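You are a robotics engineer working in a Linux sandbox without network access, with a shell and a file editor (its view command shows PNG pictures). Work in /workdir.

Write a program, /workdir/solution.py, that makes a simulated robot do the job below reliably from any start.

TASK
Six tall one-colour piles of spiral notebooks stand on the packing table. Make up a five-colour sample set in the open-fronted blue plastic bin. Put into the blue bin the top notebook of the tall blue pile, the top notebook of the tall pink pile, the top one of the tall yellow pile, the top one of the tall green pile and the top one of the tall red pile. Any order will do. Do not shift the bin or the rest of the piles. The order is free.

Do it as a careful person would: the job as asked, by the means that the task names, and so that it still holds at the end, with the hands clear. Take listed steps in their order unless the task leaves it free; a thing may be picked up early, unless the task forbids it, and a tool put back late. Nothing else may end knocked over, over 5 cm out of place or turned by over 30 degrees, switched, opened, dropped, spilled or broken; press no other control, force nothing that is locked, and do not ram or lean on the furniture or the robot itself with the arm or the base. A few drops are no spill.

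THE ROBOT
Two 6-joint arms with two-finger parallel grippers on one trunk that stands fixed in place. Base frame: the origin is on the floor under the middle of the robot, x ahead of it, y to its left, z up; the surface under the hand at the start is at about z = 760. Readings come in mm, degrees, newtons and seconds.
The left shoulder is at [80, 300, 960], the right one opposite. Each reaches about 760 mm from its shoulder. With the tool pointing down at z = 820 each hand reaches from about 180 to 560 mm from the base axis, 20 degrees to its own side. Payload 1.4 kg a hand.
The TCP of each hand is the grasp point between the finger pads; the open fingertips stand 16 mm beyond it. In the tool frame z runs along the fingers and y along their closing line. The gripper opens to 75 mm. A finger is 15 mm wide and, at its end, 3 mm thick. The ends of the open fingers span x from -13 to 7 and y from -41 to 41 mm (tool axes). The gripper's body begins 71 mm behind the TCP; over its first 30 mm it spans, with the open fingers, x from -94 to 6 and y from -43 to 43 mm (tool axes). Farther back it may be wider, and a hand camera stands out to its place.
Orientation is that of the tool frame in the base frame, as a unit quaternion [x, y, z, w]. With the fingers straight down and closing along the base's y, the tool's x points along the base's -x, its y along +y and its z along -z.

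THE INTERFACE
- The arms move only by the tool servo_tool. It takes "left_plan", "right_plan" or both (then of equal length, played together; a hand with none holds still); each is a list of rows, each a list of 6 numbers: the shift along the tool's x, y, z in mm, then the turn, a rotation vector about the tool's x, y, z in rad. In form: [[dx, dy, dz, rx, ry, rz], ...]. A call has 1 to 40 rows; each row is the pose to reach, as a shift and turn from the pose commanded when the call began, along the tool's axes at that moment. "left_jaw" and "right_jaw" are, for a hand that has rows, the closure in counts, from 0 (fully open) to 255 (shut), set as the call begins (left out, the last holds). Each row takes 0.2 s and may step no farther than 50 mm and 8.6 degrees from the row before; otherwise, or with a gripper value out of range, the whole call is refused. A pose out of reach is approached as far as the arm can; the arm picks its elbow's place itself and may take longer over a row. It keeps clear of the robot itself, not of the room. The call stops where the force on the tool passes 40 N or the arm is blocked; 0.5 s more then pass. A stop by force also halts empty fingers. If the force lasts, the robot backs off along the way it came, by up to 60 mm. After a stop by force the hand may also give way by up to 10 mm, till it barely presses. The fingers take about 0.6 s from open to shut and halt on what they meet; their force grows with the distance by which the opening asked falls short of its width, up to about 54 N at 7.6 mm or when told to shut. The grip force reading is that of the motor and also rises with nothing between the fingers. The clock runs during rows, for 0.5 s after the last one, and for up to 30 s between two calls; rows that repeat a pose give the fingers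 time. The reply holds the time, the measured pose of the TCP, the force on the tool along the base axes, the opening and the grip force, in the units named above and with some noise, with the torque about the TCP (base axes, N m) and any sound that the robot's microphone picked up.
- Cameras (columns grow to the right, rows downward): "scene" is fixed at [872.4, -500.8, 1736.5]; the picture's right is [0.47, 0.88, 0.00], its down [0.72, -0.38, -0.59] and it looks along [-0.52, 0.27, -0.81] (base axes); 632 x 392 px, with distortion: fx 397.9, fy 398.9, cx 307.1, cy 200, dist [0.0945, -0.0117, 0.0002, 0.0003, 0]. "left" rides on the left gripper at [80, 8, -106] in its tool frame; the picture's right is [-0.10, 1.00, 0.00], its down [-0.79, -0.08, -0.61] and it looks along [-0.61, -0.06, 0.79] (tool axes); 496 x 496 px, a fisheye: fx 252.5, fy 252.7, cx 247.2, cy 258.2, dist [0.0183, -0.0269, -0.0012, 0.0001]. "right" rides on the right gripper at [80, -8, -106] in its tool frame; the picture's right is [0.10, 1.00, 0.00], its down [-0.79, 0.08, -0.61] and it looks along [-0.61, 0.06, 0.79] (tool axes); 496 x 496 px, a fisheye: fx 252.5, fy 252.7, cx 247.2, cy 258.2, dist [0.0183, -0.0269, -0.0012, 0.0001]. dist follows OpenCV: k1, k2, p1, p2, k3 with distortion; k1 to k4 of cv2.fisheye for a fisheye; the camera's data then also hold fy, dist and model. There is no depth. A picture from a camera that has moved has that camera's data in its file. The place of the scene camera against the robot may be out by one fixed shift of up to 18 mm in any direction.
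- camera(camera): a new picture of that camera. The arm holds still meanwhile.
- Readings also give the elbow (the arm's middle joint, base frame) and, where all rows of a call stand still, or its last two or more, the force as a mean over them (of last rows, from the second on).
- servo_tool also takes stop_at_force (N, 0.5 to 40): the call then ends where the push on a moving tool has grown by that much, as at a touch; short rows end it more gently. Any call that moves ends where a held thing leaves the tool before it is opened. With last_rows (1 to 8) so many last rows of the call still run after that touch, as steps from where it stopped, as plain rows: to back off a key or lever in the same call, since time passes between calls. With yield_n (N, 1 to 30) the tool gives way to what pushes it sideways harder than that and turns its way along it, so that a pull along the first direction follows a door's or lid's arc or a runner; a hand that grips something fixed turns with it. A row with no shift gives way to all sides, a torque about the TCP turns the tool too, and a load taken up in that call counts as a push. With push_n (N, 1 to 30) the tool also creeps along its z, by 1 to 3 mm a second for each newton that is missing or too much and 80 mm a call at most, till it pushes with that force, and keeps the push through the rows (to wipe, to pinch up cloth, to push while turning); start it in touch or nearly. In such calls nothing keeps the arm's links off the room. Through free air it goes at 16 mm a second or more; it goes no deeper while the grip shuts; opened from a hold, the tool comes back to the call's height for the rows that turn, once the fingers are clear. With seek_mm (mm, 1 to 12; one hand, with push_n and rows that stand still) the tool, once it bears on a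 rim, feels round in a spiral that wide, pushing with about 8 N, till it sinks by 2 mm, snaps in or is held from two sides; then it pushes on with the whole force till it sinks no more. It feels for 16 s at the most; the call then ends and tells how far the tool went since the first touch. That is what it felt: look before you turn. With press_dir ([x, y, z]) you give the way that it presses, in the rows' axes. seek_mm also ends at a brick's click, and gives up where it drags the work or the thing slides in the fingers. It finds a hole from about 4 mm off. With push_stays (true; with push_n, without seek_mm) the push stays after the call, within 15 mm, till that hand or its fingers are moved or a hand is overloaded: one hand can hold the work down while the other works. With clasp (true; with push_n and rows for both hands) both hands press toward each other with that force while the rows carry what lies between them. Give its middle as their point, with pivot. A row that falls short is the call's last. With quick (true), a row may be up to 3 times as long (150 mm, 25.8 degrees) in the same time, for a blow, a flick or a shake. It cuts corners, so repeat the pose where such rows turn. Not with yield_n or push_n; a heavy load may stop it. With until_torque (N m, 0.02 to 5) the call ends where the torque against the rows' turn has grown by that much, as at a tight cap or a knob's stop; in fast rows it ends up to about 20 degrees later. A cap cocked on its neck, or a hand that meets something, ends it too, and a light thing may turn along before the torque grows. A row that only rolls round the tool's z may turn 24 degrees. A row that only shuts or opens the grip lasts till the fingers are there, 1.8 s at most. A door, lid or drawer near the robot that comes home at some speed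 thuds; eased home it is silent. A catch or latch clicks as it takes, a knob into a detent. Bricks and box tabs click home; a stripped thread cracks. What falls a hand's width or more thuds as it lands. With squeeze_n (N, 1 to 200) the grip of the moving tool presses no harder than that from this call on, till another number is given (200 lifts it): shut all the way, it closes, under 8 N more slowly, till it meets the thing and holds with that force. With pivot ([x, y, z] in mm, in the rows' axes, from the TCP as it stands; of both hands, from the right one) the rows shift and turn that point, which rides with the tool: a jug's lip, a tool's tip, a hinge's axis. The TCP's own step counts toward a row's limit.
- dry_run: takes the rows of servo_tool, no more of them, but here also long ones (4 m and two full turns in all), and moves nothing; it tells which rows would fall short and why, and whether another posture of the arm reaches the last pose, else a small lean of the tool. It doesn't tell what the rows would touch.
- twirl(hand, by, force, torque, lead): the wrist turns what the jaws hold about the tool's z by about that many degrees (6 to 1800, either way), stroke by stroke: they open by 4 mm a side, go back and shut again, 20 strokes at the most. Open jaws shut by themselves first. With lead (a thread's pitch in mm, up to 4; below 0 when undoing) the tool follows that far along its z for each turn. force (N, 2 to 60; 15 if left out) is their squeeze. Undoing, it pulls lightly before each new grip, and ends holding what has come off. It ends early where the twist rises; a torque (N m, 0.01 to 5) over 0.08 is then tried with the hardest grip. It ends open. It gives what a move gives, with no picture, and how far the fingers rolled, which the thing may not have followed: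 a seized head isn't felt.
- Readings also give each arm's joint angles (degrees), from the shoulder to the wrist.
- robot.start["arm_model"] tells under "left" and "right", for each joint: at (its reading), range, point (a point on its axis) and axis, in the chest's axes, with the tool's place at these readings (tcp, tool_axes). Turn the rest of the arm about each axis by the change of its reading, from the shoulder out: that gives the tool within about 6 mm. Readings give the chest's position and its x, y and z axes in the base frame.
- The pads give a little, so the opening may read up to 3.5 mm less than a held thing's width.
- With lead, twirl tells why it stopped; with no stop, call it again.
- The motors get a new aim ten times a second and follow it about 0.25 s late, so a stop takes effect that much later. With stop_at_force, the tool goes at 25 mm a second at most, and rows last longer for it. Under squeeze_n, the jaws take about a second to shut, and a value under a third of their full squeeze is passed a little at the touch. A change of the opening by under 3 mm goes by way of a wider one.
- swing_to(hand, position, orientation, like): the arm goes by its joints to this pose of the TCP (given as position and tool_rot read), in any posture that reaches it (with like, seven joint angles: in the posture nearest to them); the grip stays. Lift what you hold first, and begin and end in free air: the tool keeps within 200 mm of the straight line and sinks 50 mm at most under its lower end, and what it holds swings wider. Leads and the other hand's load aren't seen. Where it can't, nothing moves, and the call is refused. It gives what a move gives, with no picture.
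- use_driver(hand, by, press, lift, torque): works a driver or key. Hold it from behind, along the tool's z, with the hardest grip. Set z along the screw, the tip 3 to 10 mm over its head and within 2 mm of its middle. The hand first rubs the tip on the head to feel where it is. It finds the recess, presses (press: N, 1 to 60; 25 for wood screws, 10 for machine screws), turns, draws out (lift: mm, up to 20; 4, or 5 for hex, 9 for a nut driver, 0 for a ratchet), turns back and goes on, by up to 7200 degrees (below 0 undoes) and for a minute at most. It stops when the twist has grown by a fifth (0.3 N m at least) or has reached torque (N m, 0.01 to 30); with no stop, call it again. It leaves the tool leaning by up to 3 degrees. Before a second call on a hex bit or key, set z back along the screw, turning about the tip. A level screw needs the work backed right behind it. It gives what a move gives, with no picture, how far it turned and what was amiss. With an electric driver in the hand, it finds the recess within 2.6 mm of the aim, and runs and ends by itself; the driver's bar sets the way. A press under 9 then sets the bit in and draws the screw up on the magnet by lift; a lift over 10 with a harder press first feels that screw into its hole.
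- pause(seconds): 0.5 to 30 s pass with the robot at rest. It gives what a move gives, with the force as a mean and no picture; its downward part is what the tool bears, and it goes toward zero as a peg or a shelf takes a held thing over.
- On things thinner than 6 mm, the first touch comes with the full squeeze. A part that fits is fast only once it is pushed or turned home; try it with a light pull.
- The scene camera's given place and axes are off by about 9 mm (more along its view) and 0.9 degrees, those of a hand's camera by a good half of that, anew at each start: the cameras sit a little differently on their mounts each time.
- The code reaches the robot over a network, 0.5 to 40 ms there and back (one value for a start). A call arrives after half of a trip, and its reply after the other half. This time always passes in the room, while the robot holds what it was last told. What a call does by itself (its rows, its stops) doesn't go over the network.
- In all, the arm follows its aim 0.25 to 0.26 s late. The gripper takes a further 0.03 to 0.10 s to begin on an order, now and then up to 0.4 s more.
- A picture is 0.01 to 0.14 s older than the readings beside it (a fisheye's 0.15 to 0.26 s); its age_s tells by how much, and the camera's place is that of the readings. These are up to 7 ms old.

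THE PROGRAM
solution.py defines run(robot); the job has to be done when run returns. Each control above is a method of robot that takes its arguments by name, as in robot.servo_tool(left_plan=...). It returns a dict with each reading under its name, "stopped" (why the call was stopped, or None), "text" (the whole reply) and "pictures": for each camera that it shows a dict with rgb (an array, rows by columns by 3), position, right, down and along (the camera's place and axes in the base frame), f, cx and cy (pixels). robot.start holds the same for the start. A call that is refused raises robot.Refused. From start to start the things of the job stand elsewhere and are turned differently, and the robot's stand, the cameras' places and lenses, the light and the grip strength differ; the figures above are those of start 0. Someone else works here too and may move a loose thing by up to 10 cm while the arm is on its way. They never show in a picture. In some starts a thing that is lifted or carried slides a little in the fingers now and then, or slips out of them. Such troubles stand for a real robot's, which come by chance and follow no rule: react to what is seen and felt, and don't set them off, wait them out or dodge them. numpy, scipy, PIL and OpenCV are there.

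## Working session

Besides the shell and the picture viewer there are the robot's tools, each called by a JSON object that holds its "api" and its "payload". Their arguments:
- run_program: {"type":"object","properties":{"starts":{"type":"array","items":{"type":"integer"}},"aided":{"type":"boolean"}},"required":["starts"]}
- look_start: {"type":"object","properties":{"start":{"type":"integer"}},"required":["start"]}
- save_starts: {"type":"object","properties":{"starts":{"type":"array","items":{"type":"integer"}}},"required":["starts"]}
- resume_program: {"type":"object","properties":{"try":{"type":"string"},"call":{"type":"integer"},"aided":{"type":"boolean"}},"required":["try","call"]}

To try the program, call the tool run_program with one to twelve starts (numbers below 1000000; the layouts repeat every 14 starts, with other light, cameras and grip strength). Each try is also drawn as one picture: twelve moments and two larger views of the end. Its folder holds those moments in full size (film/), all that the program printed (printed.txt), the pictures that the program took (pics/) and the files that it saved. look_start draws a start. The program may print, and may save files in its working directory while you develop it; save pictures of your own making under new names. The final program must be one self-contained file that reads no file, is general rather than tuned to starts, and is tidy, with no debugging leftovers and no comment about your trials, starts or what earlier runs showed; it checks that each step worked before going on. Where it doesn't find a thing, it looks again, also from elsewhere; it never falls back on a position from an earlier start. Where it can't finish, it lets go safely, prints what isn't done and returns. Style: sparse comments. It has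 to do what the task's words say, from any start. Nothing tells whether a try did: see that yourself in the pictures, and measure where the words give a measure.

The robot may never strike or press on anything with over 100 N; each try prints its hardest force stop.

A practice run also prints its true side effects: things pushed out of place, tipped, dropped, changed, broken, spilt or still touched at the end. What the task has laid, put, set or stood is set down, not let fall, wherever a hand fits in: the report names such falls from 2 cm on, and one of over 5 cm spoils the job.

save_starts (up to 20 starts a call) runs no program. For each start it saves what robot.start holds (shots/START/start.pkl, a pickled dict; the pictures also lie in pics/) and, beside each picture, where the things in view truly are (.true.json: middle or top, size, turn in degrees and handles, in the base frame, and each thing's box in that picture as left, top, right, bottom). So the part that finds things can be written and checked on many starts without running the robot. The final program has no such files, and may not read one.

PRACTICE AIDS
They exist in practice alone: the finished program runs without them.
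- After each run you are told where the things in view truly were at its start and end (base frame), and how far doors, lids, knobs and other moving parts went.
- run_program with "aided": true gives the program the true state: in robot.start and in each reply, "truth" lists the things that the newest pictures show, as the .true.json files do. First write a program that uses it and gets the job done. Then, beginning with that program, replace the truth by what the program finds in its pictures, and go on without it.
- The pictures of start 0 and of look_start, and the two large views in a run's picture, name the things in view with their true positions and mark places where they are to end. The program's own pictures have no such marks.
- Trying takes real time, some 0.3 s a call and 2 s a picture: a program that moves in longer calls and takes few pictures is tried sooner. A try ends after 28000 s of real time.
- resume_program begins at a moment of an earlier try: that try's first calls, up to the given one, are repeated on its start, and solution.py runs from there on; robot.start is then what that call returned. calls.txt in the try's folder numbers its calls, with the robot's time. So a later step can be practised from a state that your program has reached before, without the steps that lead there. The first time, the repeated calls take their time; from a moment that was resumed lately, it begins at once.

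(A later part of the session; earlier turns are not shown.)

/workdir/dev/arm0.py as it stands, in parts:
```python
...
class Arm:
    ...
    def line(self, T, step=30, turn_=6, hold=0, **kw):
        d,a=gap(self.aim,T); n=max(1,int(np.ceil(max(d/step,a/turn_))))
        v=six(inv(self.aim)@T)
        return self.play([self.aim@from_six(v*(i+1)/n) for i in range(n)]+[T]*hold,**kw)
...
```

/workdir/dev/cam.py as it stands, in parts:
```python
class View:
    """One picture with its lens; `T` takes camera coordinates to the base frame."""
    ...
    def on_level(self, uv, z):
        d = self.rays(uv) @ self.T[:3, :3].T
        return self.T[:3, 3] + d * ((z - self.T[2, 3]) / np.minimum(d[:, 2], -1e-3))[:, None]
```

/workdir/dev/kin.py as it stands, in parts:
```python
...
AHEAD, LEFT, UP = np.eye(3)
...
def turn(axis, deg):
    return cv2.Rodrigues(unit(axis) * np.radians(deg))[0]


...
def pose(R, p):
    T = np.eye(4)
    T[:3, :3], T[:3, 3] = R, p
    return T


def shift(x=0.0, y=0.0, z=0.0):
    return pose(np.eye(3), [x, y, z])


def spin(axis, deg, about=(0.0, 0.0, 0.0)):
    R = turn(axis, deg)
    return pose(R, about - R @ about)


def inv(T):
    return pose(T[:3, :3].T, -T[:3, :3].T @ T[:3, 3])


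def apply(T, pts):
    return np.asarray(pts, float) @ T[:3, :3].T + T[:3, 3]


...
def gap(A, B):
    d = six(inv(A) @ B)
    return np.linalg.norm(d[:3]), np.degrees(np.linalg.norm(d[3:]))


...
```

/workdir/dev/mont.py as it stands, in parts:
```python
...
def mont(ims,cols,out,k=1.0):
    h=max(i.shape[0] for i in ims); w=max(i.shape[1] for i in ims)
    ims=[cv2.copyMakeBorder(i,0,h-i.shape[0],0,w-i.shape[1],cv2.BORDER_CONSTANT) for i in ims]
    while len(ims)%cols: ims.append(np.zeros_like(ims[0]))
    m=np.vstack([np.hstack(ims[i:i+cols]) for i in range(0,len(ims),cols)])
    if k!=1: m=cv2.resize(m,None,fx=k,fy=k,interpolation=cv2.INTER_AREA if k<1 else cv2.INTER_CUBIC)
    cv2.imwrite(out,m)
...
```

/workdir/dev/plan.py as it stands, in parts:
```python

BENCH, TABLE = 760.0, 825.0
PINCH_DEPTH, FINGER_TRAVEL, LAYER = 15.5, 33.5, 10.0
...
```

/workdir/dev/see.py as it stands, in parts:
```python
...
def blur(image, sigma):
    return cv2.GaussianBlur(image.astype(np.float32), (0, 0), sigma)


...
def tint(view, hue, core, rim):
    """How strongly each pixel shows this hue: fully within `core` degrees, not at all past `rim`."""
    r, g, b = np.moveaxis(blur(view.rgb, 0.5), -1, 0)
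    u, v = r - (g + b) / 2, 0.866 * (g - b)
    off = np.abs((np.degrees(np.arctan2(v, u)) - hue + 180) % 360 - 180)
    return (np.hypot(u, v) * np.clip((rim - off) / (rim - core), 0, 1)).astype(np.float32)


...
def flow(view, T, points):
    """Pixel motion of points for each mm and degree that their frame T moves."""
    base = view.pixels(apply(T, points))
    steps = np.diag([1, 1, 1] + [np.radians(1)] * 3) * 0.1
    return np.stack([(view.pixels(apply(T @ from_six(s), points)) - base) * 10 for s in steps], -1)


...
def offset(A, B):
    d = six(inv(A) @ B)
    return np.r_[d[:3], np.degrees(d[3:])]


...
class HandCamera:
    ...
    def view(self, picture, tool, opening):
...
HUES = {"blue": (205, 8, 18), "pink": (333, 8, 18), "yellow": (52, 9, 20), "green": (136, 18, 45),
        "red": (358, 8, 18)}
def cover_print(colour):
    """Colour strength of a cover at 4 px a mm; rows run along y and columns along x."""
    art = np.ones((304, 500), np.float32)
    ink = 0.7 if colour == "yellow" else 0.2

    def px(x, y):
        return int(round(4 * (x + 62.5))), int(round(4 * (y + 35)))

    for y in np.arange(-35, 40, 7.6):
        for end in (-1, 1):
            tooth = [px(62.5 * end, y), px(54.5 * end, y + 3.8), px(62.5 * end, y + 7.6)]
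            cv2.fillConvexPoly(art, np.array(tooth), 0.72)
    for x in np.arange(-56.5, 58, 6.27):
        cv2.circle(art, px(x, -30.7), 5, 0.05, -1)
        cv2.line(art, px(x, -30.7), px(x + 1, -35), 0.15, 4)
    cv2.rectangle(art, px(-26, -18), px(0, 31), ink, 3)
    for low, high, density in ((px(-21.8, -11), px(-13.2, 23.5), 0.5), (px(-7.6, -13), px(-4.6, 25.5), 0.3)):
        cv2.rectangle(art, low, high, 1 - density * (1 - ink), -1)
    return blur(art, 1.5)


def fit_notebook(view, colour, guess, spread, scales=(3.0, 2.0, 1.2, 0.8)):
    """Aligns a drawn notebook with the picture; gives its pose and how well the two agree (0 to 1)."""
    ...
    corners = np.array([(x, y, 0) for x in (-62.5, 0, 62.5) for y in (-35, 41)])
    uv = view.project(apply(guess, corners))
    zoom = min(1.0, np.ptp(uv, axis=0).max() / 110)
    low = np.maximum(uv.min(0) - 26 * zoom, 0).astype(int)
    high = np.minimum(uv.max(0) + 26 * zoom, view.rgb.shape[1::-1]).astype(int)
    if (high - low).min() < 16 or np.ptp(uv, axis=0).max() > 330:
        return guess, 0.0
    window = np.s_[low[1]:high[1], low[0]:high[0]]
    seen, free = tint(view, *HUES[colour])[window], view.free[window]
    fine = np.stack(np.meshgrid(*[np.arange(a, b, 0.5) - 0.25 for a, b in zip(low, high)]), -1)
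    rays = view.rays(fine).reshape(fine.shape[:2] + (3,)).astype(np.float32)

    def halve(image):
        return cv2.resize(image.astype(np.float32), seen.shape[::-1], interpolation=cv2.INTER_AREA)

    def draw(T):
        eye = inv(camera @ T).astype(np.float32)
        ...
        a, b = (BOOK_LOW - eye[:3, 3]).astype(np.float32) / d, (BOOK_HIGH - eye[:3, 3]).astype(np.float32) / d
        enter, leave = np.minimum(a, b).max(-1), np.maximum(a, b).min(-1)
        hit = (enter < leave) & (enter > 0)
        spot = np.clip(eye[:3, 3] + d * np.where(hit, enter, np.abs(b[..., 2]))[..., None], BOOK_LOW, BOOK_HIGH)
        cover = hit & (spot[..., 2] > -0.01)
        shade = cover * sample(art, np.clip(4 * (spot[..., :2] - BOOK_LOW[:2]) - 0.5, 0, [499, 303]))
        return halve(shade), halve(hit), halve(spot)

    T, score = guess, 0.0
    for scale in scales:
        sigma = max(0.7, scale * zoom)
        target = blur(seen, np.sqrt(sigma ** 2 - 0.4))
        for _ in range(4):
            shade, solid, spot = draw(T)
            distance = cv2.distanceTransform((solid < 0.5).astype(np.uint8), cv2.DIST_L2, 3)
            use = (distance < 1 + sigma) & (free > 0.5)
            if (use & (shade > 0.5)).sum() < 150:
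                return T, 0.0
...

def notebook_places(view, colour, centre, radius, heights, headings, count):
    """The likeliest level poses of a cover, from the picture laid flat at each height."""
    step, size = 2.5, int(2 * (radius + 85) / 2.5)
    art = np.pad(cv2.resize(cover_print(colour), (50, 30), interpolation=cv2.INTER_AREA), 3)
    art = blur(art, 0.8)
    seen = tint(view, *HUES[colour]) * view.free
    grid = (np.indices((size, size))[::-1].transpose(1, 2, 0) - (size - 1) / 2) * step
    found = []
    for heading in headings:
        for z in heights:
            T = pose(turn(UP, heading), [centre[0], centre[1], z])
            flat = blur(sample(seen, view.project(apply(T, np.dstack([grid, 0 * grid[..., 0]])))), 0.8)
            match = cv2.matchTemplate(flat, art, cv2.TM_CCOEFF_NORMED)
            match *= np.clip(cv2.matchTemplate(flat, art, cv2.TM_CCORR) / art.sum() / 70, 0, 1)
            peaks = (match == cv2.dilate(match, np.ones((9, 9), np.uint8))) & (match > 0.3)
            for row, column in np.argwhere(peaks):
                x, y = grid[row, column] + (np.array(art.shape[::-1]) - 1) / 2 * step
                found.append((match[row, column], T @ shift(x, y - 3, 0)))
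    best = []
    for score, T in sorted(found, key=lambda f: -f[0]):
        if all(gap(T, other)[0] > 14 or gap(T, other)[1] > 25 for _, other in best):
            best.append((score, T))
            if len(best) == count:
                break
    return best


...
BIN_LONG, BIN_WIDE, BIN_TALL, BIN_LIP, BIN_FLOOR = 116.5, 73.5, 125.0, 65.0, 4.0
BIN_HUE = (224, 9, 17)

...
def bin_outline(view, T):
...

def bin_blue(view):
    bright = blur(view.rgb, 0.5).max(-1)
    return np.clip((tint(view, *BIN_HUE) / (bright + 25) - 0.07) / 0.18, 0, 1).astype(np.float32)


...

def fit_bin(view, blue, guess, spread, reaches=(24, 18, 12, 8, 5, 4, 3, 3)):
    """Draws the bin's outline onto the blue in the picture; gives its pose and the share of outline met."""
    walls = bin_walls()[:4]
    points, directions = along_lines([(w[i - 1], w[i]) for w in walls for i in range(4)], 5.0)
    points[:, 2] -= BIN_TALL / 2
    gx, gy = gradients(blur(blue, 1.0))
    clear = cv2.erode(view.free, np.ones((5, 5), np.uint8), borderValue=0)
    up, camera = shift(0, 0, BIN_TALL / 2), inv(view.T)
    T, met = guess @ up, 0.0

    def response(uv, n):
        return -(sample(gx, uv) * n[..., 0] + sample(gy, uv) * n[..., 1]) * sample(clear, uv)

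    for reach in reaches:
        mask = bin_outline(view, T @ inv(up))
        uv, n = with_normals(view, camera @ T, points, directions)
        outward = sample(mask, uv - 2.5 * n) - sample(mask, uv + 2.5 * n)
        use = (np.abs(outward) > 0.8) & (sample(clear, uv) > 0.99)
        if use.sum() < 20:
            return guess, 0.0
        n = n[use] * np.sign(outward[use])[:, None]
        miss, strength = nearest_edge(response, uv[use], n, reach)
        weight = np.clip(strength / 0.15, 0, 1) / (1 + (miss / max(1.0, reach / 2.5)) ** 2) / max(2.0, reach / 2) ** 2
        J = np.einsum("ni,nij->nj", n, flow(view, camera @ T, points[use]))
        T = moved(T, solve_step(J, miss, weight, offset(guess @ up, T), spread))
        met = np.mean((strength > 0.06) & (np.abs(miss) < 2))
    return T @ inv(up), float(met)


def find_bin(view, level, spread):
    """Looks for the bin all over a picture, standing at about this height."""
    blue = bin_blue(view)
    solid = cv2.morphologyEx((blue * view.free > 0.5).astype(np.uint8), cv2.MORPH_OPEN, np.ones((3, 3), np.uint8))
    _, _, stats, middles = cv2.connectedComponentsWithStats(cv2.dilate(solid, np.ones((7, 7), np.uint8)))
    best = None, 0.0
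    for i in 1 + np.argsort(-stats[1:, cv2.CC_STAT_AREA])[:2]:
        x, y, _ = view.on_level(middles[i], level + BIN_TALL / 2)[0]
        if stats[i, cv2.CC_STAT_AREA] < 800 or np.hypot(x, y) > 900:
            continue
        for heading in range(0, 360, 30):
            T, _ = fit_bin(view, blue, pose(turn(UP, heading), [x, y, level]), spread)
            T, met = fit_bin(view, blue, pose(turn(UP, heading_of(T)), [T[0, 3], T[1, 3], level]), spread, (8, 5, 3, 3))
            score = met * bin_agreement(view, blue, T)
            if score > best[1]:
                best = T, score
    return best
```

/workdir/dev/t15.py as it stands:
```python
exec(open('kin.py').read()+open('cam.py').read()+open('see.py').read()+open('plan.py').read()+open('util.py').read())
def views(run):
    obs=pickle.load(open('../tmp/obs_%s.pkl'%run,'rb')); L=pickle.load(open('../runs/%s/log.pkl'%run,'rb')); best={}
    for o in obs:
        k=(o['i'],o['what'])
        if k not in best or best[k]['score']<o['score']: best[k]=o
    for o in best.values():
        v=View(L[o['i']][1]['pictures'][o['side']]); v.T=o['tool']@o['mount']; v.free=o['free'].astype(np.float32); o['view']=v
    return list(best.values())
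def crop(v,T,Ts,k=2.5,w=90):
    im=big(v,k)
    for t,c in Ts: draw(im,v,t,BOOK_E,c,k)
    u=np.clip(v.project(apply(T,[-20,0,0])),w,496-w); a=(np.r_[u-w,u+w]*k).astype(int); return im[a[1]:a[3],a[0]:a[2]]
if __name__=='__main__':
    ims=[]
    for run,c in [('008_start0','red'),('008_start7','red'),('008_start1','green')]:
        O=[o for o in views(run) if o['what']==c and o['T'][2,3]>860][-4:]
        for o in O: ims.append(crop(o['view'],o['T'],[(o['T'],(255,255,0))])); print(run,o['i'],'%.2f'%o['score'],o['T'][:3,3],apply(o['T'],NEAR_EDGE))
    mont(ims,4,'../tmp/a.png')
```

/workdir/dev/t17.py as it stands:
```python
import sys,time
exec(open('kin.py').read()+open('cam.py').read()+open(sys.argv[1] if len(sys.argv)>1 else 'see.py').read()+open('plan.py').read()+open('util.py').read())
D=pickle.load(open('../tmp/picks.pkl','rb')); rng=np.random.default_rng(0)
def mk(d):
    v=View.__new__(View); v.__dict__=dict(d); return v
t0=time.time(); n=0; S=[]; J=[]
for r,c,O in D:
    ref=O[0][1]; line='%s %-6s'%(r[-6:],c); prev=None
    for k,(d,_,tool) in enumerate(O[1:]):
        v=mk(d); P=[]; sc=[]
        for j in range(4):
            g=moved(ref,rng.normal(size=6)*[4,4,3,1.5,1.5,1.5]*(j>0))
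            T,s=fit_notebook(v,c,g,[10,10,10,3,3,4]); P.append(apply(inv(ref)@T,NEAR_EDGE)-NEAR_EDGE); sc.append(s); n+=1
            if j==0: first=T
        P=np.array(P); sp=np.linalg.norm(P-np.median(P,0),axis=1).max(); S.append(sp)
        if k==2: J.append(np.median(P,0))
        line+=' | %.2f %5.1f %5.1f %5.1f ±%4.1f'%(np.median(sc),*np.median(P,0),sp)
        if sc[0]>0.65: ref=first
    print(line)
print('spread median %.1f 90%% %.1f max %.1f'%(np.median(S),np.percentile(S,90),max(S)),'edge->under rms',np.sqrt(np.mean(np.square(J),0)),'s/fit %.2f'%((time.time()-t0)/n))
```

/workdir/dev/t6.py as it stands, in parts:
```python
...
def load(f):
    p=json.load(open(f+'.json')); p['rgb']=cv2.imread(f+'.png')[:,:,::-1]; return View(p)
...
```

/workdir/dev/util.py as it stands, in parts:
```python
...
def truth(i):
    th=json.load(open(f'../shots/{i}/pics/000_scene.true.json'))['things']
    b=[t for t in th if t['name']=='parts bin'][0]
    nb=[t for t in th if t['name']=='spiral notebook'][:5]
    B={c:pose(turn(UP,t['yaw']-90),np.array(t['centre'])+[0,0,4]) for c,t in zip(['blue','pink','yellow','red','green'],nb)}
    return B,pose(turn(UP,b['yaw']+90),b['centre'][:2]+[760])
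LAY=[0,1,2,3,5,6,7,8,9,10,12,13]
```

```bash
cd /workdir/dev && python3 - <<'EOF'
s=open('see.py').read()
old=s[s.index('    T, score = guess, 0.0\n    for scale in scales:'):s.index('def notebook_places')]
new='''    def centred(T):
        shade, solid, _ = draw(T)
        pad = int(24 * zoom)
        mask = cv2.dilate((solid > 0.5).astype(np.uint8), np.ones((3, 3), np.uint8)) * free
        wide = np.pad(blur(seen, 1.2), pad, mode="edge")
        match = np.nan_to_num(cv2.matchTemplate(wide, blur(shade, 1.2), cv2.TM_CCOEFF_NORMED, mask=mask), posinf=0)
        row, column = np.unravel_index(match.argmax(), match.shape)
        J = flow(view, camera @ T, corners)[..., :3].mean(0)
        return T @ shift(*np.linalg.pinv(J) @ [column - pad, row - pad])

    T, score = centred(guess), 0.0
'''+old.split('\n',1)[1]
open('see2.py','w').write(s.replace(old,new))
EOF
python3 t17.py see2.py
```

```text
start0 blue   | 0.89   2.8  -5.9  -2.5 ± 0.1 | 0.82   0.8   0.3  -2.0 ± 0.1 | 0.82  -3.0   2.1  -0.9 ± 0.1
start0 pink   | 0.81  -7.8  -2.9   3.0 ± 0.0 | 0.81   2.4   1.4   0.1 ± 0.0 | 0.78   1.1   0.8  -1.8 ± 0.0
start0 yellow | 0.84  -7.9  -0.4  -0.2 ± 0.0 | 0.81   4.2   0.0   0.9 ± 0.0 | 0.78   4.4   0.6  -2.3 ± 0.0
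start0 green  | 0.73  -3.7   1.7   1.8 ± 0.1 | 0.72   0.3  -2.5  -2.0 ± 0.0 | 0.68  -1.1   0.0  -0.2 ± 0.0
start0 red    | 0.81  -0.3  -0.5  -4.1 ± 0.1 | 0.73  -3.5  -0.1  -2.5 ± 0.0
start1 blue   | 0.88   2.6  -2.3   3.2 ± 0.0 | 0.83   0.5  -3.7   0.5 ± 0.1 | 0.82  -2.6   1.1   1.7 ± 0.0
start1 pink   | 0.87   4.3  -5.0   1.6 ± 0.0 | 0.84   0.4  -1.2   0.5 ± 0.0 | 0.84  -1.8   1.3   1.7 ± 0.0
start1 yellow | 0.87  -1.4   4.8   0.0 ± 0.0 | 0.85   0.2   0.1  -0.7 ± 0.1 | 0.80  -1.1  -0.7  -0.4 ± 0.0
start1 green  | 0.82  10.0   5.1  -4.2 ± 0.1 | 0.71  -5.3  -2.5  -0.6 ± 0.0 | 0.71   7.0  -2.3   0.6 ± 0.0
start1 red    | 0.88   1.9   0.9  -3.1 ± 0.1 | 0.86   0.8  -0.8  -0.5 ± 0.0 | 0.83  -0.6  -1.7  -0.4 ± 0.0
start7 blue   | 0.87  -2.2   0.2  -3.0 ± 0.0 | 0.84   3.0   2.0  -1.2 ± 0.0 | 0.83  -2.2   0.4  -0.1 ± 0.0
start7 pink   | 0.82  -8.1   1.7   1.1 ± 0.0 | 0.78   2.1   2.9  -1.2 ± 0.0 | 0.76  -0.8  -1.3  -0.5 ± 0.0
start7 yellow | 0.85  -5.0   1.4  -0.2 ± 0.0 | 0.84  -0.2   1.0  -1.3 ± 0.0 | 0.78  -0.4   0.7  -1.2 ± 0.0
start7 green  | 0.86  -0.6  -4.8  -4.0 ± 0.1 | 0.84  -0.6   0.6  -0.8 ± 0.0 | 0.83  -1.4   1.3  -1.1 ± 0.0
start7 red    | 0.84  -1.5  -4.0  -1.1 ± 0.0 | 0.83  -0.4  -1.3  -0.9 ± 0.1 | 0.80   6.0  -2.0  -1.0 ± 0.0
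start3 blue   | 0.85   4.4   3.7  -0.2 ± 0.0 | 0.79   3.5   4.3  -2.4 ± 0.0 | 0.70  -1.5  -1.1  -0.1 ± 0.1
start3 pink   | 0.90   1.0  -0.9  -3.6 ± 0.0 | 0.88   1.7   0.0   1.7 ± 0.0 | 0.87  -0.7  -0.2  -0.5 ± 0.0
start3 yellow | 0.95  -2.8  -3.3   1.6 ± 0.0 | 0.93   1.0   1.7  -0.5 ± 0.0 | 0.92  -1.1   0.3   0.8 ± 0.0
start3 green  | 0.87   1.5  -2.6   0.4 ± 0.1 | 0.84  -0.1  -1.0  -0.5 ± 0.0 | 0.83  -1.2   1.6   0.7 ± 0.0
start3 red    | 0.91   2.3  -5.7  -1.6 ± 0.1 | 0.88  -0.5   1.2   0.5 ± 0.0 | 0.88  -0.8   0.3   0.7 ± 0.0
spread median 0.0 90% 0.1 max 0.1 edge->under rms [2.7 1.2 1.1] s/fit 0.42
```

```bash
cd /workdir/dev && cp see2.py see.py && rm see2.py && cat > t18.py <<'EOF'
__name__='x'; exec(open('t15.py').read())
D=pickle.load(open('../tmp/picks.pkl','rb')); ims=[]
def mk(d):
    v=View.__new__(View); v.__dict__=dict(d); return v
for r,c,O in D:
    if (r,c) in [('008_start1','green'),('008_start0','yellow')]:
        for d,T,_ in O[1:]:
            v=mk(d); T,s=fit_notebook(v,c,T,[10,10,10,3,3,4]); ims.append(crop(v,T,[(T,(255,255,0))],k=3,w=95))
mont(ims,3,'../tmp/a.png')
EOF
python3 t18.py
```

```text
(no output)
```

View /workdir/tmp/a.png

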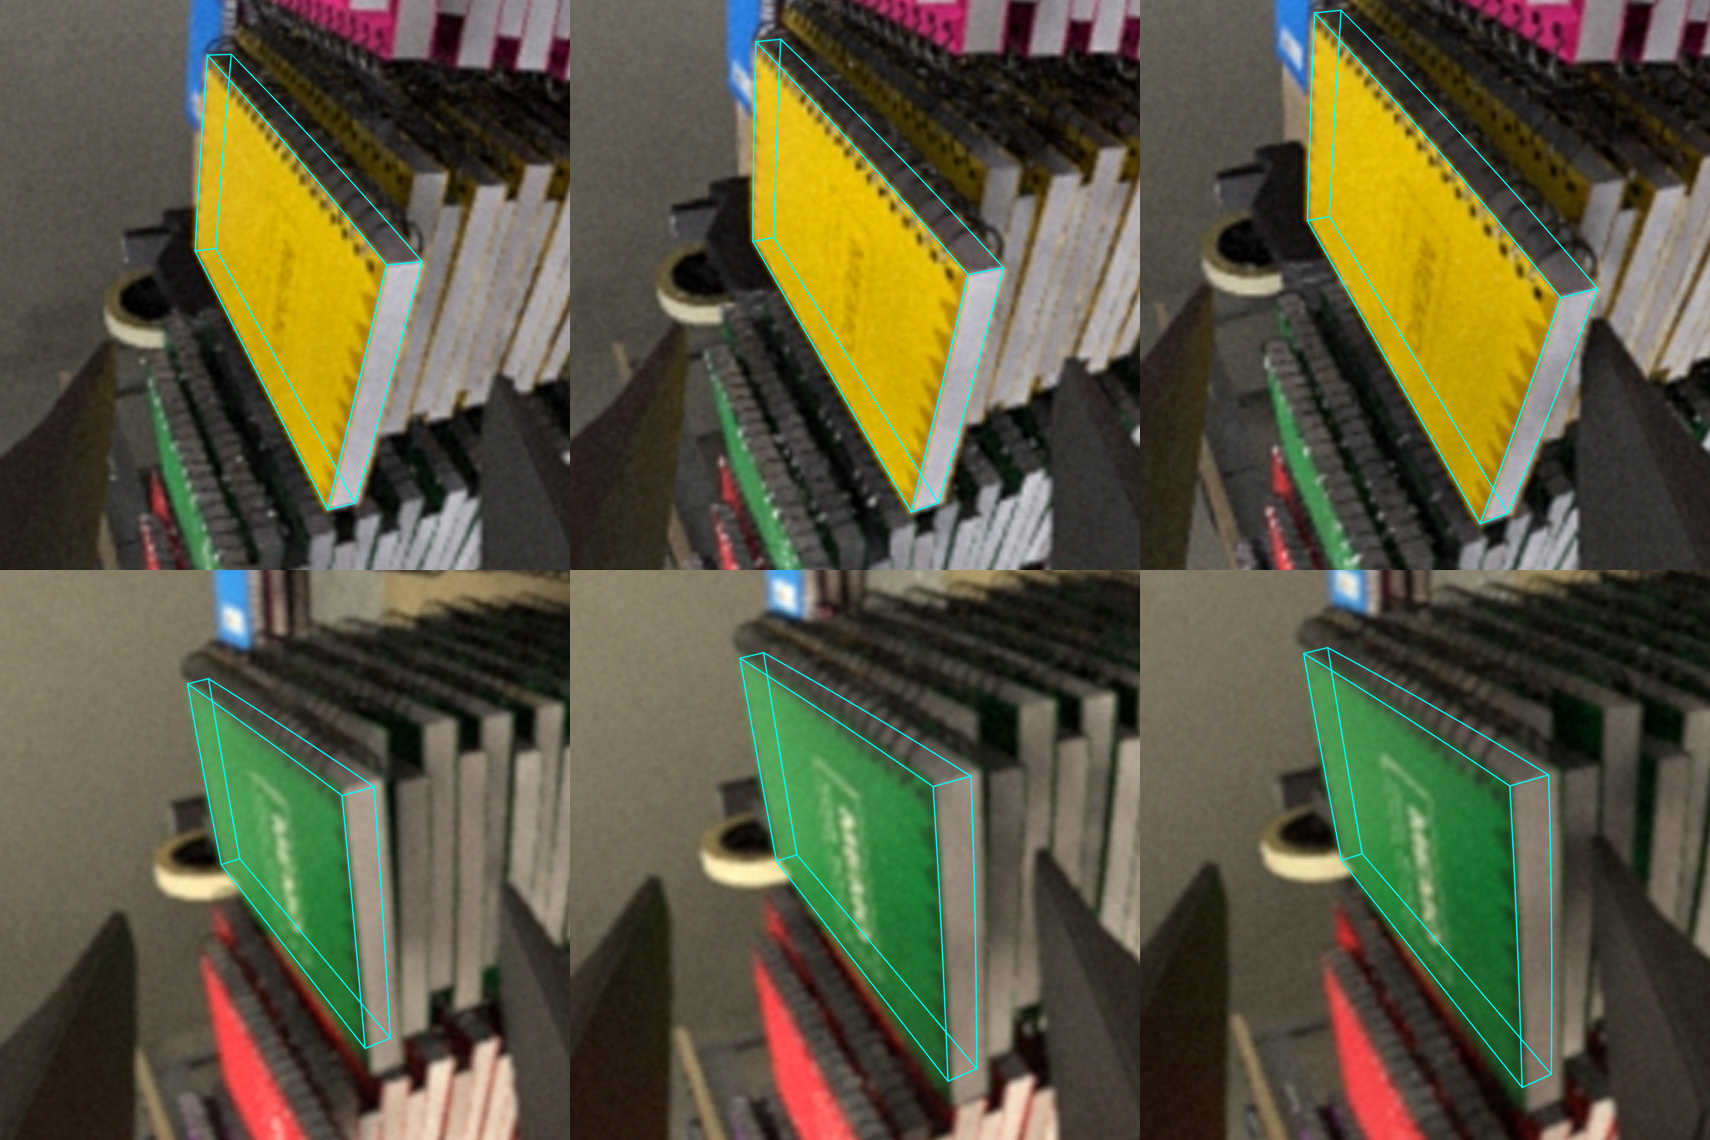

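```bash
cd /workdir/dev && python3 - <<'EOF'
s=open('see.py').read()
for p in (0.5,0.85):
    t=s.replace('''    seen, free = tint(view, *HUES[colour])[window], view.free[window]''','''    seen = (tint(view, *HUES[colour]) * (200 / (blur(view.rgb, 0.5).max(-1) + 15)) ** %s)[window]
    free = view.free[window]'''%p).replace('np.array(tooth), 0.72)','np.array(tooth), %.2f)'%(0.72**(1-p))).replace('ink = 0.7 if','ink = %.2f if'%(0.7**(1-p)))
    open('see_%s.py'%p,'w').write(t)
EOF
sed -i 's/for j in range(4)/for j in range(2)/' t17.py; (python3 t17.py see_0.5.py > ../tmp/o1.txt &  python3 t17.py see_0.85.py > ../tmp/o2.txt; wait); cat ../tmp/o1.txt ../tmp/o2.txt
```

```text
start0 blue   | 0.88   3.0  -5.9  -2.4 ± 0.1 | 0.80   0.8   0.4  -2.0 ± 0.0 | 0.80  -2.5   1.6  -1.2 ± 0.0
start0 pink   | 0.81  -9.1  -4.3   3.9 ± 0.0 | 0.80   2.7   1.5   0.1 ± 0.0 | 0.78   1.5   0.9  -1.9 ± 0.0
start0 yellow | 0.85  -9.1  -1.7   0.7 ± 0.0 | 0.83   4.4   0.1   0.9 ± 0.0 | 0.79   4.5   0.4  -2.1 ± 0.0
start0 green  | 0.75  -4.8   0.5   2.6 ± 0.0 | 0.74   0.7  -2.2  -2.1 ± 0.0 | 0.70  -0.7   0.3  -0.4 ± 0.0
start0 red    | 0.82  -0.8  -1.9  -3.6 ± 0.0 | 0.75  -3.3   0.3  -2.5 ± 0.0
start1 blue   | 0.87   2.5  -2.1   3.3 ± 0.0 | 0.81   0.4  -3.7   0.5 ± 0.0 | 0.80  -2.1   0.7   1.6 ± 0.0
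start1 pink   | 0.88   3.3  -4.5   2.2 ± 0.0 | 0.85   0.2  -1.1   0.7 ± 0.1 | 0.85  -0.9   0.9   1.3 ± 0.0
start1 yellow | 0.88  -4.3   2.7   1.3 ± 0.0 | 0.87   0.5   0.3  -0.7 ± 0.0 | 0.82   0.4  -0.1  -0.9 ± 0.0
start1 green  | 0.84   8.2   3.8  -3.4 ± 0.0 | 0.76  -5.1  -2.5  -0.6 ± 0.0 | 0.75   7.0  -2.2   0.7 ± 0.0
start1 red    | 0.89  -0.2  -0.5  -2.1 ± 0.0 | 0.87   1.3  -0.7  -0.7 ± 0.0 | 0.83   0.1  -1.3  -0.7 ± 0.0
start7 blue   | 0.86  -2.4   0.4  -2.8 ± 0.0 | 0.83   3.1   1.9  -1.3 ± 0.0 | 0.82  -1.7  -0.1  -0.4 ± 0.0
start7 pink   | 0.82 -10.1   0.1   2.2 ± 0.0 | 0.78   2.5   3.1  -1.2 ± 0.0 | 0.77  -0.2  -1.0  -0.7 ± 0.0
start7 yellow | 0.88  -7.2  -0.3   1.0 ± 0.0 | 0.87   0.6   1.5  -1.6 ± 0.0 | 0.80   0.2   1.2  -1.4 ± 0.0
start7 green  | 0.86  -0.4  -4.8  -4.1 ± 0.0 | 0.85  -0.8   0.7  -0.8 ± 0.0 | 0.84  -1.2   1.1  -1.2 ± 0.0
start7 red    | 0.86  -2.9  -5.0  -0.4 ± 0.0 | 0.84   0.5  -0.9  -1.2 ± 0.0 | 0.80   5.6  -2.3  -0.7 ± 0.0
start3 blue   | 0.85   3.6   2.6   0.2 ± 0.0 | 0.81   3.9   4.6  -2.5 ± 0.0 | 0.72  -1.3  -0.7  -0.1 ± 0.0
start3 pink   | 0.90   0.1  -0.4  -3.0 ± 0.0 | 0.89   1.9  -0.0   1.6 ± 0.0 | 0.87  -0.2  -0.5  -0.7 ± 0.0
start3 yellow | 0.94  -3.9  -2.7   2.4 ± 0.0 | 0.93   1.2   1.8  -0.6 ± 0.0 | 0.92  -0.6  -0.0   0.6 ± 0.0
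start3 green  | 0.89   1.3  -2.5   0.5 ± 0.0 | 0.86  -0.1  -0.9  -0.5 ± 0.0 | 0.85  -1.0   1.4   0.5 ± 0.0
start3 red    | 0.91   2.0  -5.6  -1.4 ± 0.0 | 0.88  -0.4   1.2   0.4 ± 0.0 | 0.88  -0.7   0.3   0.7 ± 0.0
spread median 0.0 90% 0.0 max 0.1 edge->under rms [2.5 1.1 1.1] s/fit 0.43
start0 blue   | 0.87   2.8  -5.7  -2.2 ± 0.0 | 0.79   0.9   0.4  -2.0 ± 0.0 | 0.78  -1.7   1.1  -1.5 ± 0.0
start0 pink   | 0.80 -10.6  -5.7   4.9 ± 0.0 | 0.79   3.1   1.7   0.0 ± 0.0 | 0.76   1.8   1.0  -1.9 ± 0.0
start0 yellow | 0.84 -10.9  -3.4   2.1 ± 0.0 | 0.82   4.9   0.3   0.8 ± 0.0 | 0.79   4.7   0.3  -2.0 ± 0.0
start0 green  | 0.76  -5.8  -0.5   3.3 ± 0.0 | 0.75   1.1  -1.8  -2.3 ± 0.0 | 0.70  -0.4   0.4  -0.5 ± 0.0
start0 red    | 0.82  -1.4  -3.1  -3.2 ± 0.0 | 0.75  -3.1   0.7  -2.5 ± 0.0
start1 blue   | 0.86   2.5  -2.1   3.4 ± 0.0 | 0.80   0.2  -3.6   0.6 ± 0.0 | 0.79  -1.9   0.6   1.6 ± 0.0
start1 pink   | 0.88   2.5  -4.1   2.7 ± 0.0 | 0.85   0.7  -1.3   0.5 ± 0.0 | 0.85  -1.0   1.0   1.4 ± 0.0
start1 yellow | 0.86  -7.7   0.5   2.9 ± 0.0 | 0.86   1.4   0.8  -1.0 ± 0.0 | 0.82   1.0  -0.1  -1.0 ± 0.0
start1 green  | 0.85   6.9   2.8  -2.8 ± 0.0 | 0.78  -4.9  -2.3  -0.7 ± 0.0 | 0.77   7.1  -2.2   0.8 ± 0.0
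start1 red    | 0.88  -2.2  -1.7  -1.2 ± 0.0 | 0.86   1.3  -0.8  -0.7 ± 0.0 | 0.82   0.7  -1.0  -0.9 ± 0.0
start7 blue   | 0.86  -2.6   0.6  -2.6 ± 0.0 | 0.82   3.3   1.9  -1.3 ± 0.0 | 0.80  -1.4  -0.3  -0.6 ± 0.0
start7 pink   | 0.82 -11.7  -1.1   3.0 ± 0.0 | 0.77   2.5   3.0  -1.0 ± 0.0 | 0.76   0.4  -0.6  -0.9 ± 0.0
start7 yellow | 0.89  -9.5  -1.8   2.2 ± 0.0 | 0.87   0.7   1.3  -1.5 ± 0.0 | 0.79   1.2   1.7  -1.8 ± 0.0
start7 green  | 0.86  -0.5  -4.7  -4.0 ± 0.0 | 0.85  -0.7   0.6  -0.8 ± 0.0 | 0.84  -1.1   1.0  -1.2 ± 0.0
start7 red    | 0.85  -4.2  -5.7   0.3 ± 0.0 | 0.84   0.9  -0.8  -1.3 ± 0.0 | 0.79   5.6  -2.2  -0.7 ± 0.0
start3 blue   | 0.85   3.3   2.1   0.3 ± 0.0 | 0.81   4.1   4.7  -2.6 ± 0.0 | 0.72  -1.2  -0.7  -0.1 ± 0.0
start3 pink   | 0.89  -1.1   0.2  -2.2 ± 0.0 | 0.88   2.1  -0.0   1.5 ± 0.0 | 0.86   0.2  -0.6  -0.8 ± 0.0
start3 yellow | 0.91  -4.8  -2.1   3.0 ± 0.0 | 0.92   1.3   1.7  -0.5 ± 0.0 | 0.91  -0.1  -0.3   0.4 ± 0.0
start3 green  | 0.89   1.0  -2.2   0.7 ± 0.0 | 0.87   0.0  -1.0  -0.5 ± 0.0 | 0.85  -0.7   1.2   0.4 ± 0.0
start3 red    | 0.90   1.7  -5.4  -1.2 ± 0.0 | 0.87  -0.4   1.2   0.4 ± 0.0 | 0.87  -0.5   0.2   0.6 ± 0.0
spread median 0.0 90% 0.0 max 0.0 edge->under rms [2.5 1.1 1.1] s/fit 0.45
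```

```bash
cd /workdir && rm dev/see_0*.py; for r in 008_start1 008_start7; do grep -E "^\(|true down|lying|^bin [0-9]|true bin" runs/$r/notes.txt | cut -c1-130 | awk '!/true down/ || $6>20' ; echo; done; tail -5 runs/008_start1/printed.txt
```

```text
  true bin ([321.0, -118.0, 822.0], 180.0)
(-1, 0, 74, 1) 7
bin 0.92 0.90 [-12.6  -7.5  -0.2  -3.3   3.    0.6]
(-1, 0, 74, 1) 2.68
bin 0.94 0.89 [ 3.7  5.4  2.1 -0.5 -3.1 -0.7]
  true down [308.0, -54.0, 827.0] 75 [765.0, 890.0] [-25.9   3.6  66.8]
  true bin ([321.0, -118.0, 822.0], 179.0)
bin 0.91 0.88 [-0.4 -6.1  1.4  0.8  1.1 -0.1]
lying 0.69 [ 26.1  -2.9 -10.4   3.8   1.2  -3.6] [-17.5 -12.   14. ] 7
(-1, 0, 82, 1) 9
bin 0.92 0.87 [ 1.2  1.  -1.4 -3.3  3.2 -0.1]
(-1, 0, 82, 1) 2.41
bin 0.95 0.88 [ 3.9  3.4  3.2 -0.1 -0.7 -0.6]
  true down [306.0, -59.0, 845.0] 80 [782.0, 908.0] [-24.3   5.1  66. ]
bin 0.91 0.71 [-5.4 -4.1 -0.7  0.3  0.3  0.3]
lying 0.66 [30.   9.2 -5.1  3.9 -2.2 -4.9] [ -7. -12.  24.] 9
(1, 0, 58, 1) 4
bin 0.94 0.67 [ 9.4 21.5 13.2  3.2 -0.4  1.1]
(1, 0, 58, 1) 2.87
bin 0.89 0.66 [ 1.6 -2.7 -1.1 -1.1 -0.7 -1.1]
  true down [302.0, -130.0, 838.0] 60 [780.0, 896.0] [-6.9 15.6 69.1]
bin 0.91 0.67 [-4.5  4.5  3.4  1.4  1.8  1.7]
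lying 0.84 [ 17.   -4.7 -14.3   1.   -4.6  -6.7] [-17.5 -12.   34. ] 4
(1, 0, 58, 1) 5
bin 0.86 0.61 [-1.7 -1.9 12.9  2.5 -0.2 -0.5]
(1, 0, 58, 1) 2.29
bin 0.91 0.62 [ 5.3  0.9 -2.8 -0.  -2.3 -0.1]
  true down [298.0, -120.0, 851.0] 57 [795.0, 908.0] [-0.8 13.7 66.2]
bin 0.98 0.66 [-2.   3.7  0.6  0.4 -0.7  0.1]
lying 0.76 [ 34.6 -10.  -17.7  -2.6  -4.2   1.5] [-28. -12.  44.] 5
(1, 0, 58, 1) 5
bin 0.98 0.55 [ 2.5  0.8 10.9  2.1 -1.7 -0.5]
(1, 0, 58, 1) 2.11
bin 0.93 0.61 [-0.6 -0.9  0.1  0.9  0.5  0.9]
  true down [308.0, -115.0, 859.0] 57 [802.0, 917.0] [-13.   12.3  72.4]
bin 0.99 0.62 [ 3.3  3.4 -1.2 -0.7 -3.1 -1.3]
lying 0.82 [39.1 -2.2 -4.3 -2.2  1.7  7.1] [-38.5 -12.   54. ] 5

  true bin ([457.0, 362.0, 822.0], 100.0)
(-1, -8, 66, 1) 1
bin 0.91 0.91 [-13.5  -4.4  13.   -1.2   2.8  -1.1]
(-1, -24, 66, -1) 17.72
bin 0.99 0.94 [ 6.2  4.7 -2.3  0.2  0.6  0.7]
  true down [500.0, 354.0, 823.0] 114 [763.0, 883.0] [-18.4   7.   76.6]
bin 0.92 0.94 [-4.8 -8.2  3.4 -1.3 -0.1 -0.1]
lying 0.51 [  22.6    3.2   19.6 -168.4   10.2    7.9] [-0.7  0.   6. ] 0
(-1, 0, 74, 1) 4
bin 0.92 0.87 [-0.4 -6.   9.7 -2.8  2.8  1.4]
(-1, 0, 74, 1) 4.42
bin 0.71 0.87 [ 3.   3.8 -0.7  1.2  2.8  0. ]
  true down [473.0, 354.0, 769.0] 179 [762.0, 777.0] [ -0.8  63.5 128.1]
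  true down [505.0, 361.0, 837.0] 75 [774.0, 900.0] [-4.8 10.  75. ]
bin 0.63 0.56 [  3.8 -12.8   5.2  -3.5  -1.   -0.4]
lying 0.77 [32.8 -8.9 -6.1 -6.9 -5.1  5.9] [ 9.8 12.  24. ] 4
(-1, 0, 74, 1) 4
bin 0.93 0.70 [-0.2  0.2 11.  -2.6  3.3  0. ]
(-1, 0, 74, 1) 4.37
bin 0.70 0.71 [ 2.7  3.7 -1.3  0.8  2.3  0. ]
  true down [474.0, 355.0, 769.0] 179 [762.0, 777.0] [ -1.8  55.8 141.4]
  true down [494.0, 358.0, 846.0] 75 [784.0, 909.0] [-4.4 10.6 75.9]
bin 0.70 0.57 [-4.6  9.4  1.3  0.6 -0.3  0.8]
lying 0.82 [37.7 -1.1 -3.2 -6.  -0.8  4.9] [20.3 12.  34. ] 4
(-1, 0, 66, 1) 1
bin 0.90 0.70 [ 0.1  4.8 15.8 -1.7  4.1 -0.6]
(-1, 0, 66, 1) 5.00
bin 0.85 0.72 [ 2.2  2.9 -3.2  0.3  2.2  0.3]
  true down [475.0, 355.0, 769.0] 179 [762.0, 777.0] [-54.1 -50.5 150.5]
  true down [469.0, 380.0, 852.0] 63 [793.0, 910.0] [-26.5  -9.1  79.2]
bin 0.85 0.65 [-4.7  0.5  4.8 -1.  -0.5 -0.1]
lying 0.66 [ 58.6   1.1 -14.3  -0.4  -4.3 -11.4] [ 30.8 -12.   44. ] 1
```

```bash
cd /workdir/dev && python3 - <<'EOF'
s=open('see.py').read()
s=s.replace('''        match = np.nan_to_num(cv2.matchTemplate(wide, blur(shade, 1.2), cv2.TM_CCOEFF_NORMED, mask=mask), posinf=0)
        row, column = np.unravel_index(match.argmax(), match.shape)
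''','''        match = cv2.matchTemplate(wide, blur(shade, 1.2), cv2.TM_CCOEFF_NORMED, mask=mask)
        row, column = np.unravel_index(np.where(match <= 1, match, 0).argmax(), match.shape)
''')
a=s.index('def bin_blue'); b=s.index('def fit_bin')
s=s[:a]+'''def bin_colours(view):
    """How much each pixel looks like the bin's plastic, and how much like a coloured cover."""
    bright = blur(view.rgb, 0.5).max(-1) + 25
    blue = np.clip((tint(view, *BIN_HUE) / bright - 0.07) / 0.18, 0, 1)
    cover = np.clip((tint(view, 0, 180, 181) / bright - 0.2) / 0.15, 0, 1) * (1 - blue)
    return blue.astype(np.float32), cover.astype(np.float32)


def bin_agreement(view, blue, cover, T):
    """Share of the drawn bin that is blue, less the share of its surround that is blue too."""
    mask = bin_outline(view, T)
    width = 2 * int(np.sqrt(mask.sum()) / 14) + 3
    ring = (cv2.dilate(mask, np.ones((width, width), np.uint8)) - mask) * view.free
    mask *= view.free * (1 - 0.8 * cover)
    if mask.sum() < 400:
        return 0.0
    return float((blue * mask).sum() / mask.sum() - (blue * ring).sum() / max(ring.sum(), 1))


'''+s[b:]
a=s.index('def find_bin')
s=s[:a]+'''def best_bin(view, guesses, spread):
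    """Fits the bin from each guess; gives the best pose and its score (0 to 1)."""
    blue, cover = bin_colours(view)
    best = None, 0.0
    for guess in guesses:
        T, _ = fit_bin(view, blue, guess, spread)
        x, y, _ = apply(inv(guess), T[:3, 3])
        T, met = fit_bin(view, blue, T, spread, (8, 5, 3, 3))
        score = np.sqrt(met) * bin_agreement(view, blue, cover, T)
        if score > best[1]:
            best = T, score
    return best


def bin_guesses(view):
    """The bin at every heading on the largest blue patches of a picture."""
    blue = (bin_colours(view)[0] * view.free > 0.5).astype(np.uint8)
    solid = cv2.dilate(cv2.morphologyEx(blue, cv2.MORPH_OPEN, np.ones((3, 3), np.uint8)), np.ones((7, 7), np.uint8))
    _, _, stats, middles = cv2.connectedComponentsWithStats(solid)
    largest = [i for i in 1 + np.argsort(-stats[1:, cv2.CC_STAT_AREA])[:2] if stats[i, cv2.CC_STAT_AREA] > 800]
    spots = [view.on_level(middles[i], BENCH + BIN_TALL / 2)[0] for i in largest]
    return [pose(turn(UP, heading), [x, y, BENCH])
            for x, y, _ in spots if np.hypot(x, y) < 900 for heading in range(0, 360, 30)]
'''
s=s.replace("BIN_HUE = (224, 9, 17)","BIN_HUE, BENCH = (224, 9, 17), 760.0")
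open('see.py','w').write(s)
p=open('plan.py').read().replace("BENCH, TABLE = 760.0, 825.0","TABLE = 825.0"); open('plan.py','w').write(p)
EOF
cat > t19.py <<'EOF'
__name__='x'; exec(open('t15.py').read())
import time
for i in LAY:
    S=pickle.load(open(f'../shots/{i}/start.pkl','rb')); v=View(S['pictures']['scene']); B,Tb=truth(i); t=time.time()
    T,s=best_bin(v,bin_guesses(v),[60,60,10,1,1,40]); print(i,'%.2f'%s,offset(Tb,T),'%.1fs'%(time.time()-t))
rng=np.random.default_rng(0)
for run in ['008_start0','008_start1','008_start7']:
    obs=pickle.load(open('../tmp/obs_%s.pkl'%run,'rb')); L=pickle.load(open('../runs/%s/log.pkl'%run,'rb')); first={}
    for o in obs:
        if o['what']=='bin': first.setdefault(o['i'],o)
    for k,o in enumerate(first.values()):
        v=View(L[o['i']][1]['pictures'][o['side']]); v.T=o['tool']@o['mount']; v.free=o['free'].astype(np.float32)
        T,s=best_bin(v,[o['guess']],[30,30,12,3,3,8]); line='%s %d %.2f'%(run[-6:],k%3,s)
        if k%3==0:
          for j in range(3):
            a=rng.uniform(0,6.3); g=o['guess']@shift(95*np.cos(a),95*np.sin(a))@spin(UP,rng.uniform(-15,15))
            T1,s1=best_bin(v,[g],[30,30,12,3,3,8]); t=time.time()
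            T2,s2=best_bin(v,[g@shift(x,y) for x in (-70,0,70) for y in (-70,0,70)],[40,40,12,3,3,15])
            line+=' | one %.2f (%3.0f) wide %.2f (%3.0f,%2.0f)'%(s1,gap(T,T1)[0] if T1 is not None else -1,s2,*gap(T,T2))
          print(line,'%.1fs'%(time.time()-t))
        else: print(line[6:],end=' ;')
EOF
python3 t19.py
```

```text
0 0.93 [ 15.3  23.1 -10.3   3.6  -1.8  -1.5] 0.7s
1 0.94 [11.  -7.4  1.4 -0.1  0.3 -1.9] 0.4s
2 0.90 [-22.5  -7.5  -7.9  -0.7   0.3  -0.3] 0.7s
3 0.63 [-16.3  19.6  -6.4   2.4   0.1  -2.2] 0.7s
5 0.87 [19.1  7.  18.6 -0.1 -2.   0.9] 0.6s
6 0.81 [  9.7  16.3 -20.8  -1.7   0.7   1.2] 0.6s
7 0.78 [ -3.1  -4.4 -23.2  -0.8   1.1   0.9] 0.4s
8 0.96 [-8.1 21.6  1.   0.2 -0.3 -1.2] 0.7s
9 0.83 [-3.9 -8.9 -7.2 -2.2 -1.7  1.2] 0.4s
10 0.90 [-27.   -2.3  15.3  -1.2  -0.4  -0.6] 0.7s
12 0.95 [  4.2   5.3 -14.1   0.1   0.4  -0.2] 0.3s
13 0.96 [-6.  19.  -9.6 -0.   2.1  0.8] 0.6s
start0 0 0.80 | one 0.01 (105) wide 0.80 (  0, 0) | one 0.29 ( 69) wide 0.80 (  0, 0) | one 0.05 ( 94) wide 0.80 (  0, 0) 0.2s
 1 0.84 ; 2 0.81 ;start0 0 0.80 | one 0.35 ( 89) wide 0.80 (  0, 0) | one 0.36 (102) wide 0.80 (  0, 0) | one 0.09 ( 68) wide 0.80 (  0, 0) 0.2s
 1 0.74 ; 2 0.80 ;start0 0 0.69 | one 0.00 ( -1) wide 0.74 (  4, 5) | one 0.02 ( 93) wide 0.73 (  4, 5) | one 0.00 ( -1) wide 0.69 (  1, 0) 0.2s
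 1 0.77 ; 2 0.74 ;start0 0 0.72 | one 0.30 (103) wide 0.55 (  5, 8) | one 0.24 ( 78) wide 0.72 (  0, 0) | one 0.00 ( -1) wide 0.72 (  0, 0) 0.2s
 1 0.70 ; 2 0.76 ;start1 0 0.87 | one 0.04 ( 84) wide 0.87 (  0, 0) | one 0.22 (124) wide 0.58 ( 35,15) | one 0.00 ( -1) wide 0.87 (  0, 0) 0.2s
 1 0.86 ; 2 0.87 ;start1 0 0.85 | one 0.01 ( 97) wide 0.85 (  0, 0) | one 0.11 ( 98) wide 0.85 (  0, 0) | one 0.17 ( 90) wide 0.65 ( 10, 8) 0.3s
 1 0.87 ; 2 0.82 ;start1 0 0.79 | one 0.27 (104) wide 0.79 (  0, 0) | one 0.03 ( 97) wide 0.79 (  0, 0) | one 0.00 ( -1) wide 0.79 (  0, 0) 0.2s
 1 0.75 ; 2 0.82 ;start1 0 0.72 | one 0.00 ( -1) wide 0.73 (  0, 0) | one 0.09 (119) wide 0.73 (  0, 0) | one 0.31 (110) wide 0.73 (  0, 0) 0.2s
 1 0.75 ; 2 0.85 ;start1 0 0.73 | one 0.16 (100) wide 0.73 (  0, 0) | one 0.07 ( 72) wide 0.73 (  0, 0) | one 0.03 ( 82) wide 0.73 (  0, 0) 0.2s
 1 0.77 ; 2 0.83 ;start7 0 0.87 | one 0.04 (139) wide 0.87 (  0, 0) | one 0.24 ( 68) wide 0.87 (  0, 0) | one 0.06 (121) wide 0.49 (  9, 5) 0.2s
 1 0.94 ; 2 0.90 ;start7 0 0.84 | one 0.02 (106) wide 0.84 (  0, 0) | one 0.05 (101) wide 0.84 (  0, 0) | one 0.02 ( 92) wide 0.83 (  1, 1) 0.2s
 1 0.74 ; 2 0.53 ;start7 0 0.79 | one 0.00 (108) wide 0.77 (  1, 1) | one 0.01 ( 83) wide 0.79 (  0, 0) | one 0.05 (109) wide 0.78 (  1, 1) 0.3s
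 1 0.71 ; 2 0.60 ;start7 0 0.77 | one 0.19 ( 66) wide 0.77 (  0, 0) | one 0.18 (101) wide 0.67 (  1, 2) | one 0.03 (105) wide 0.77 (  0, 0) 0.2s
 1 0.76 ; 2 0.77 ;
```

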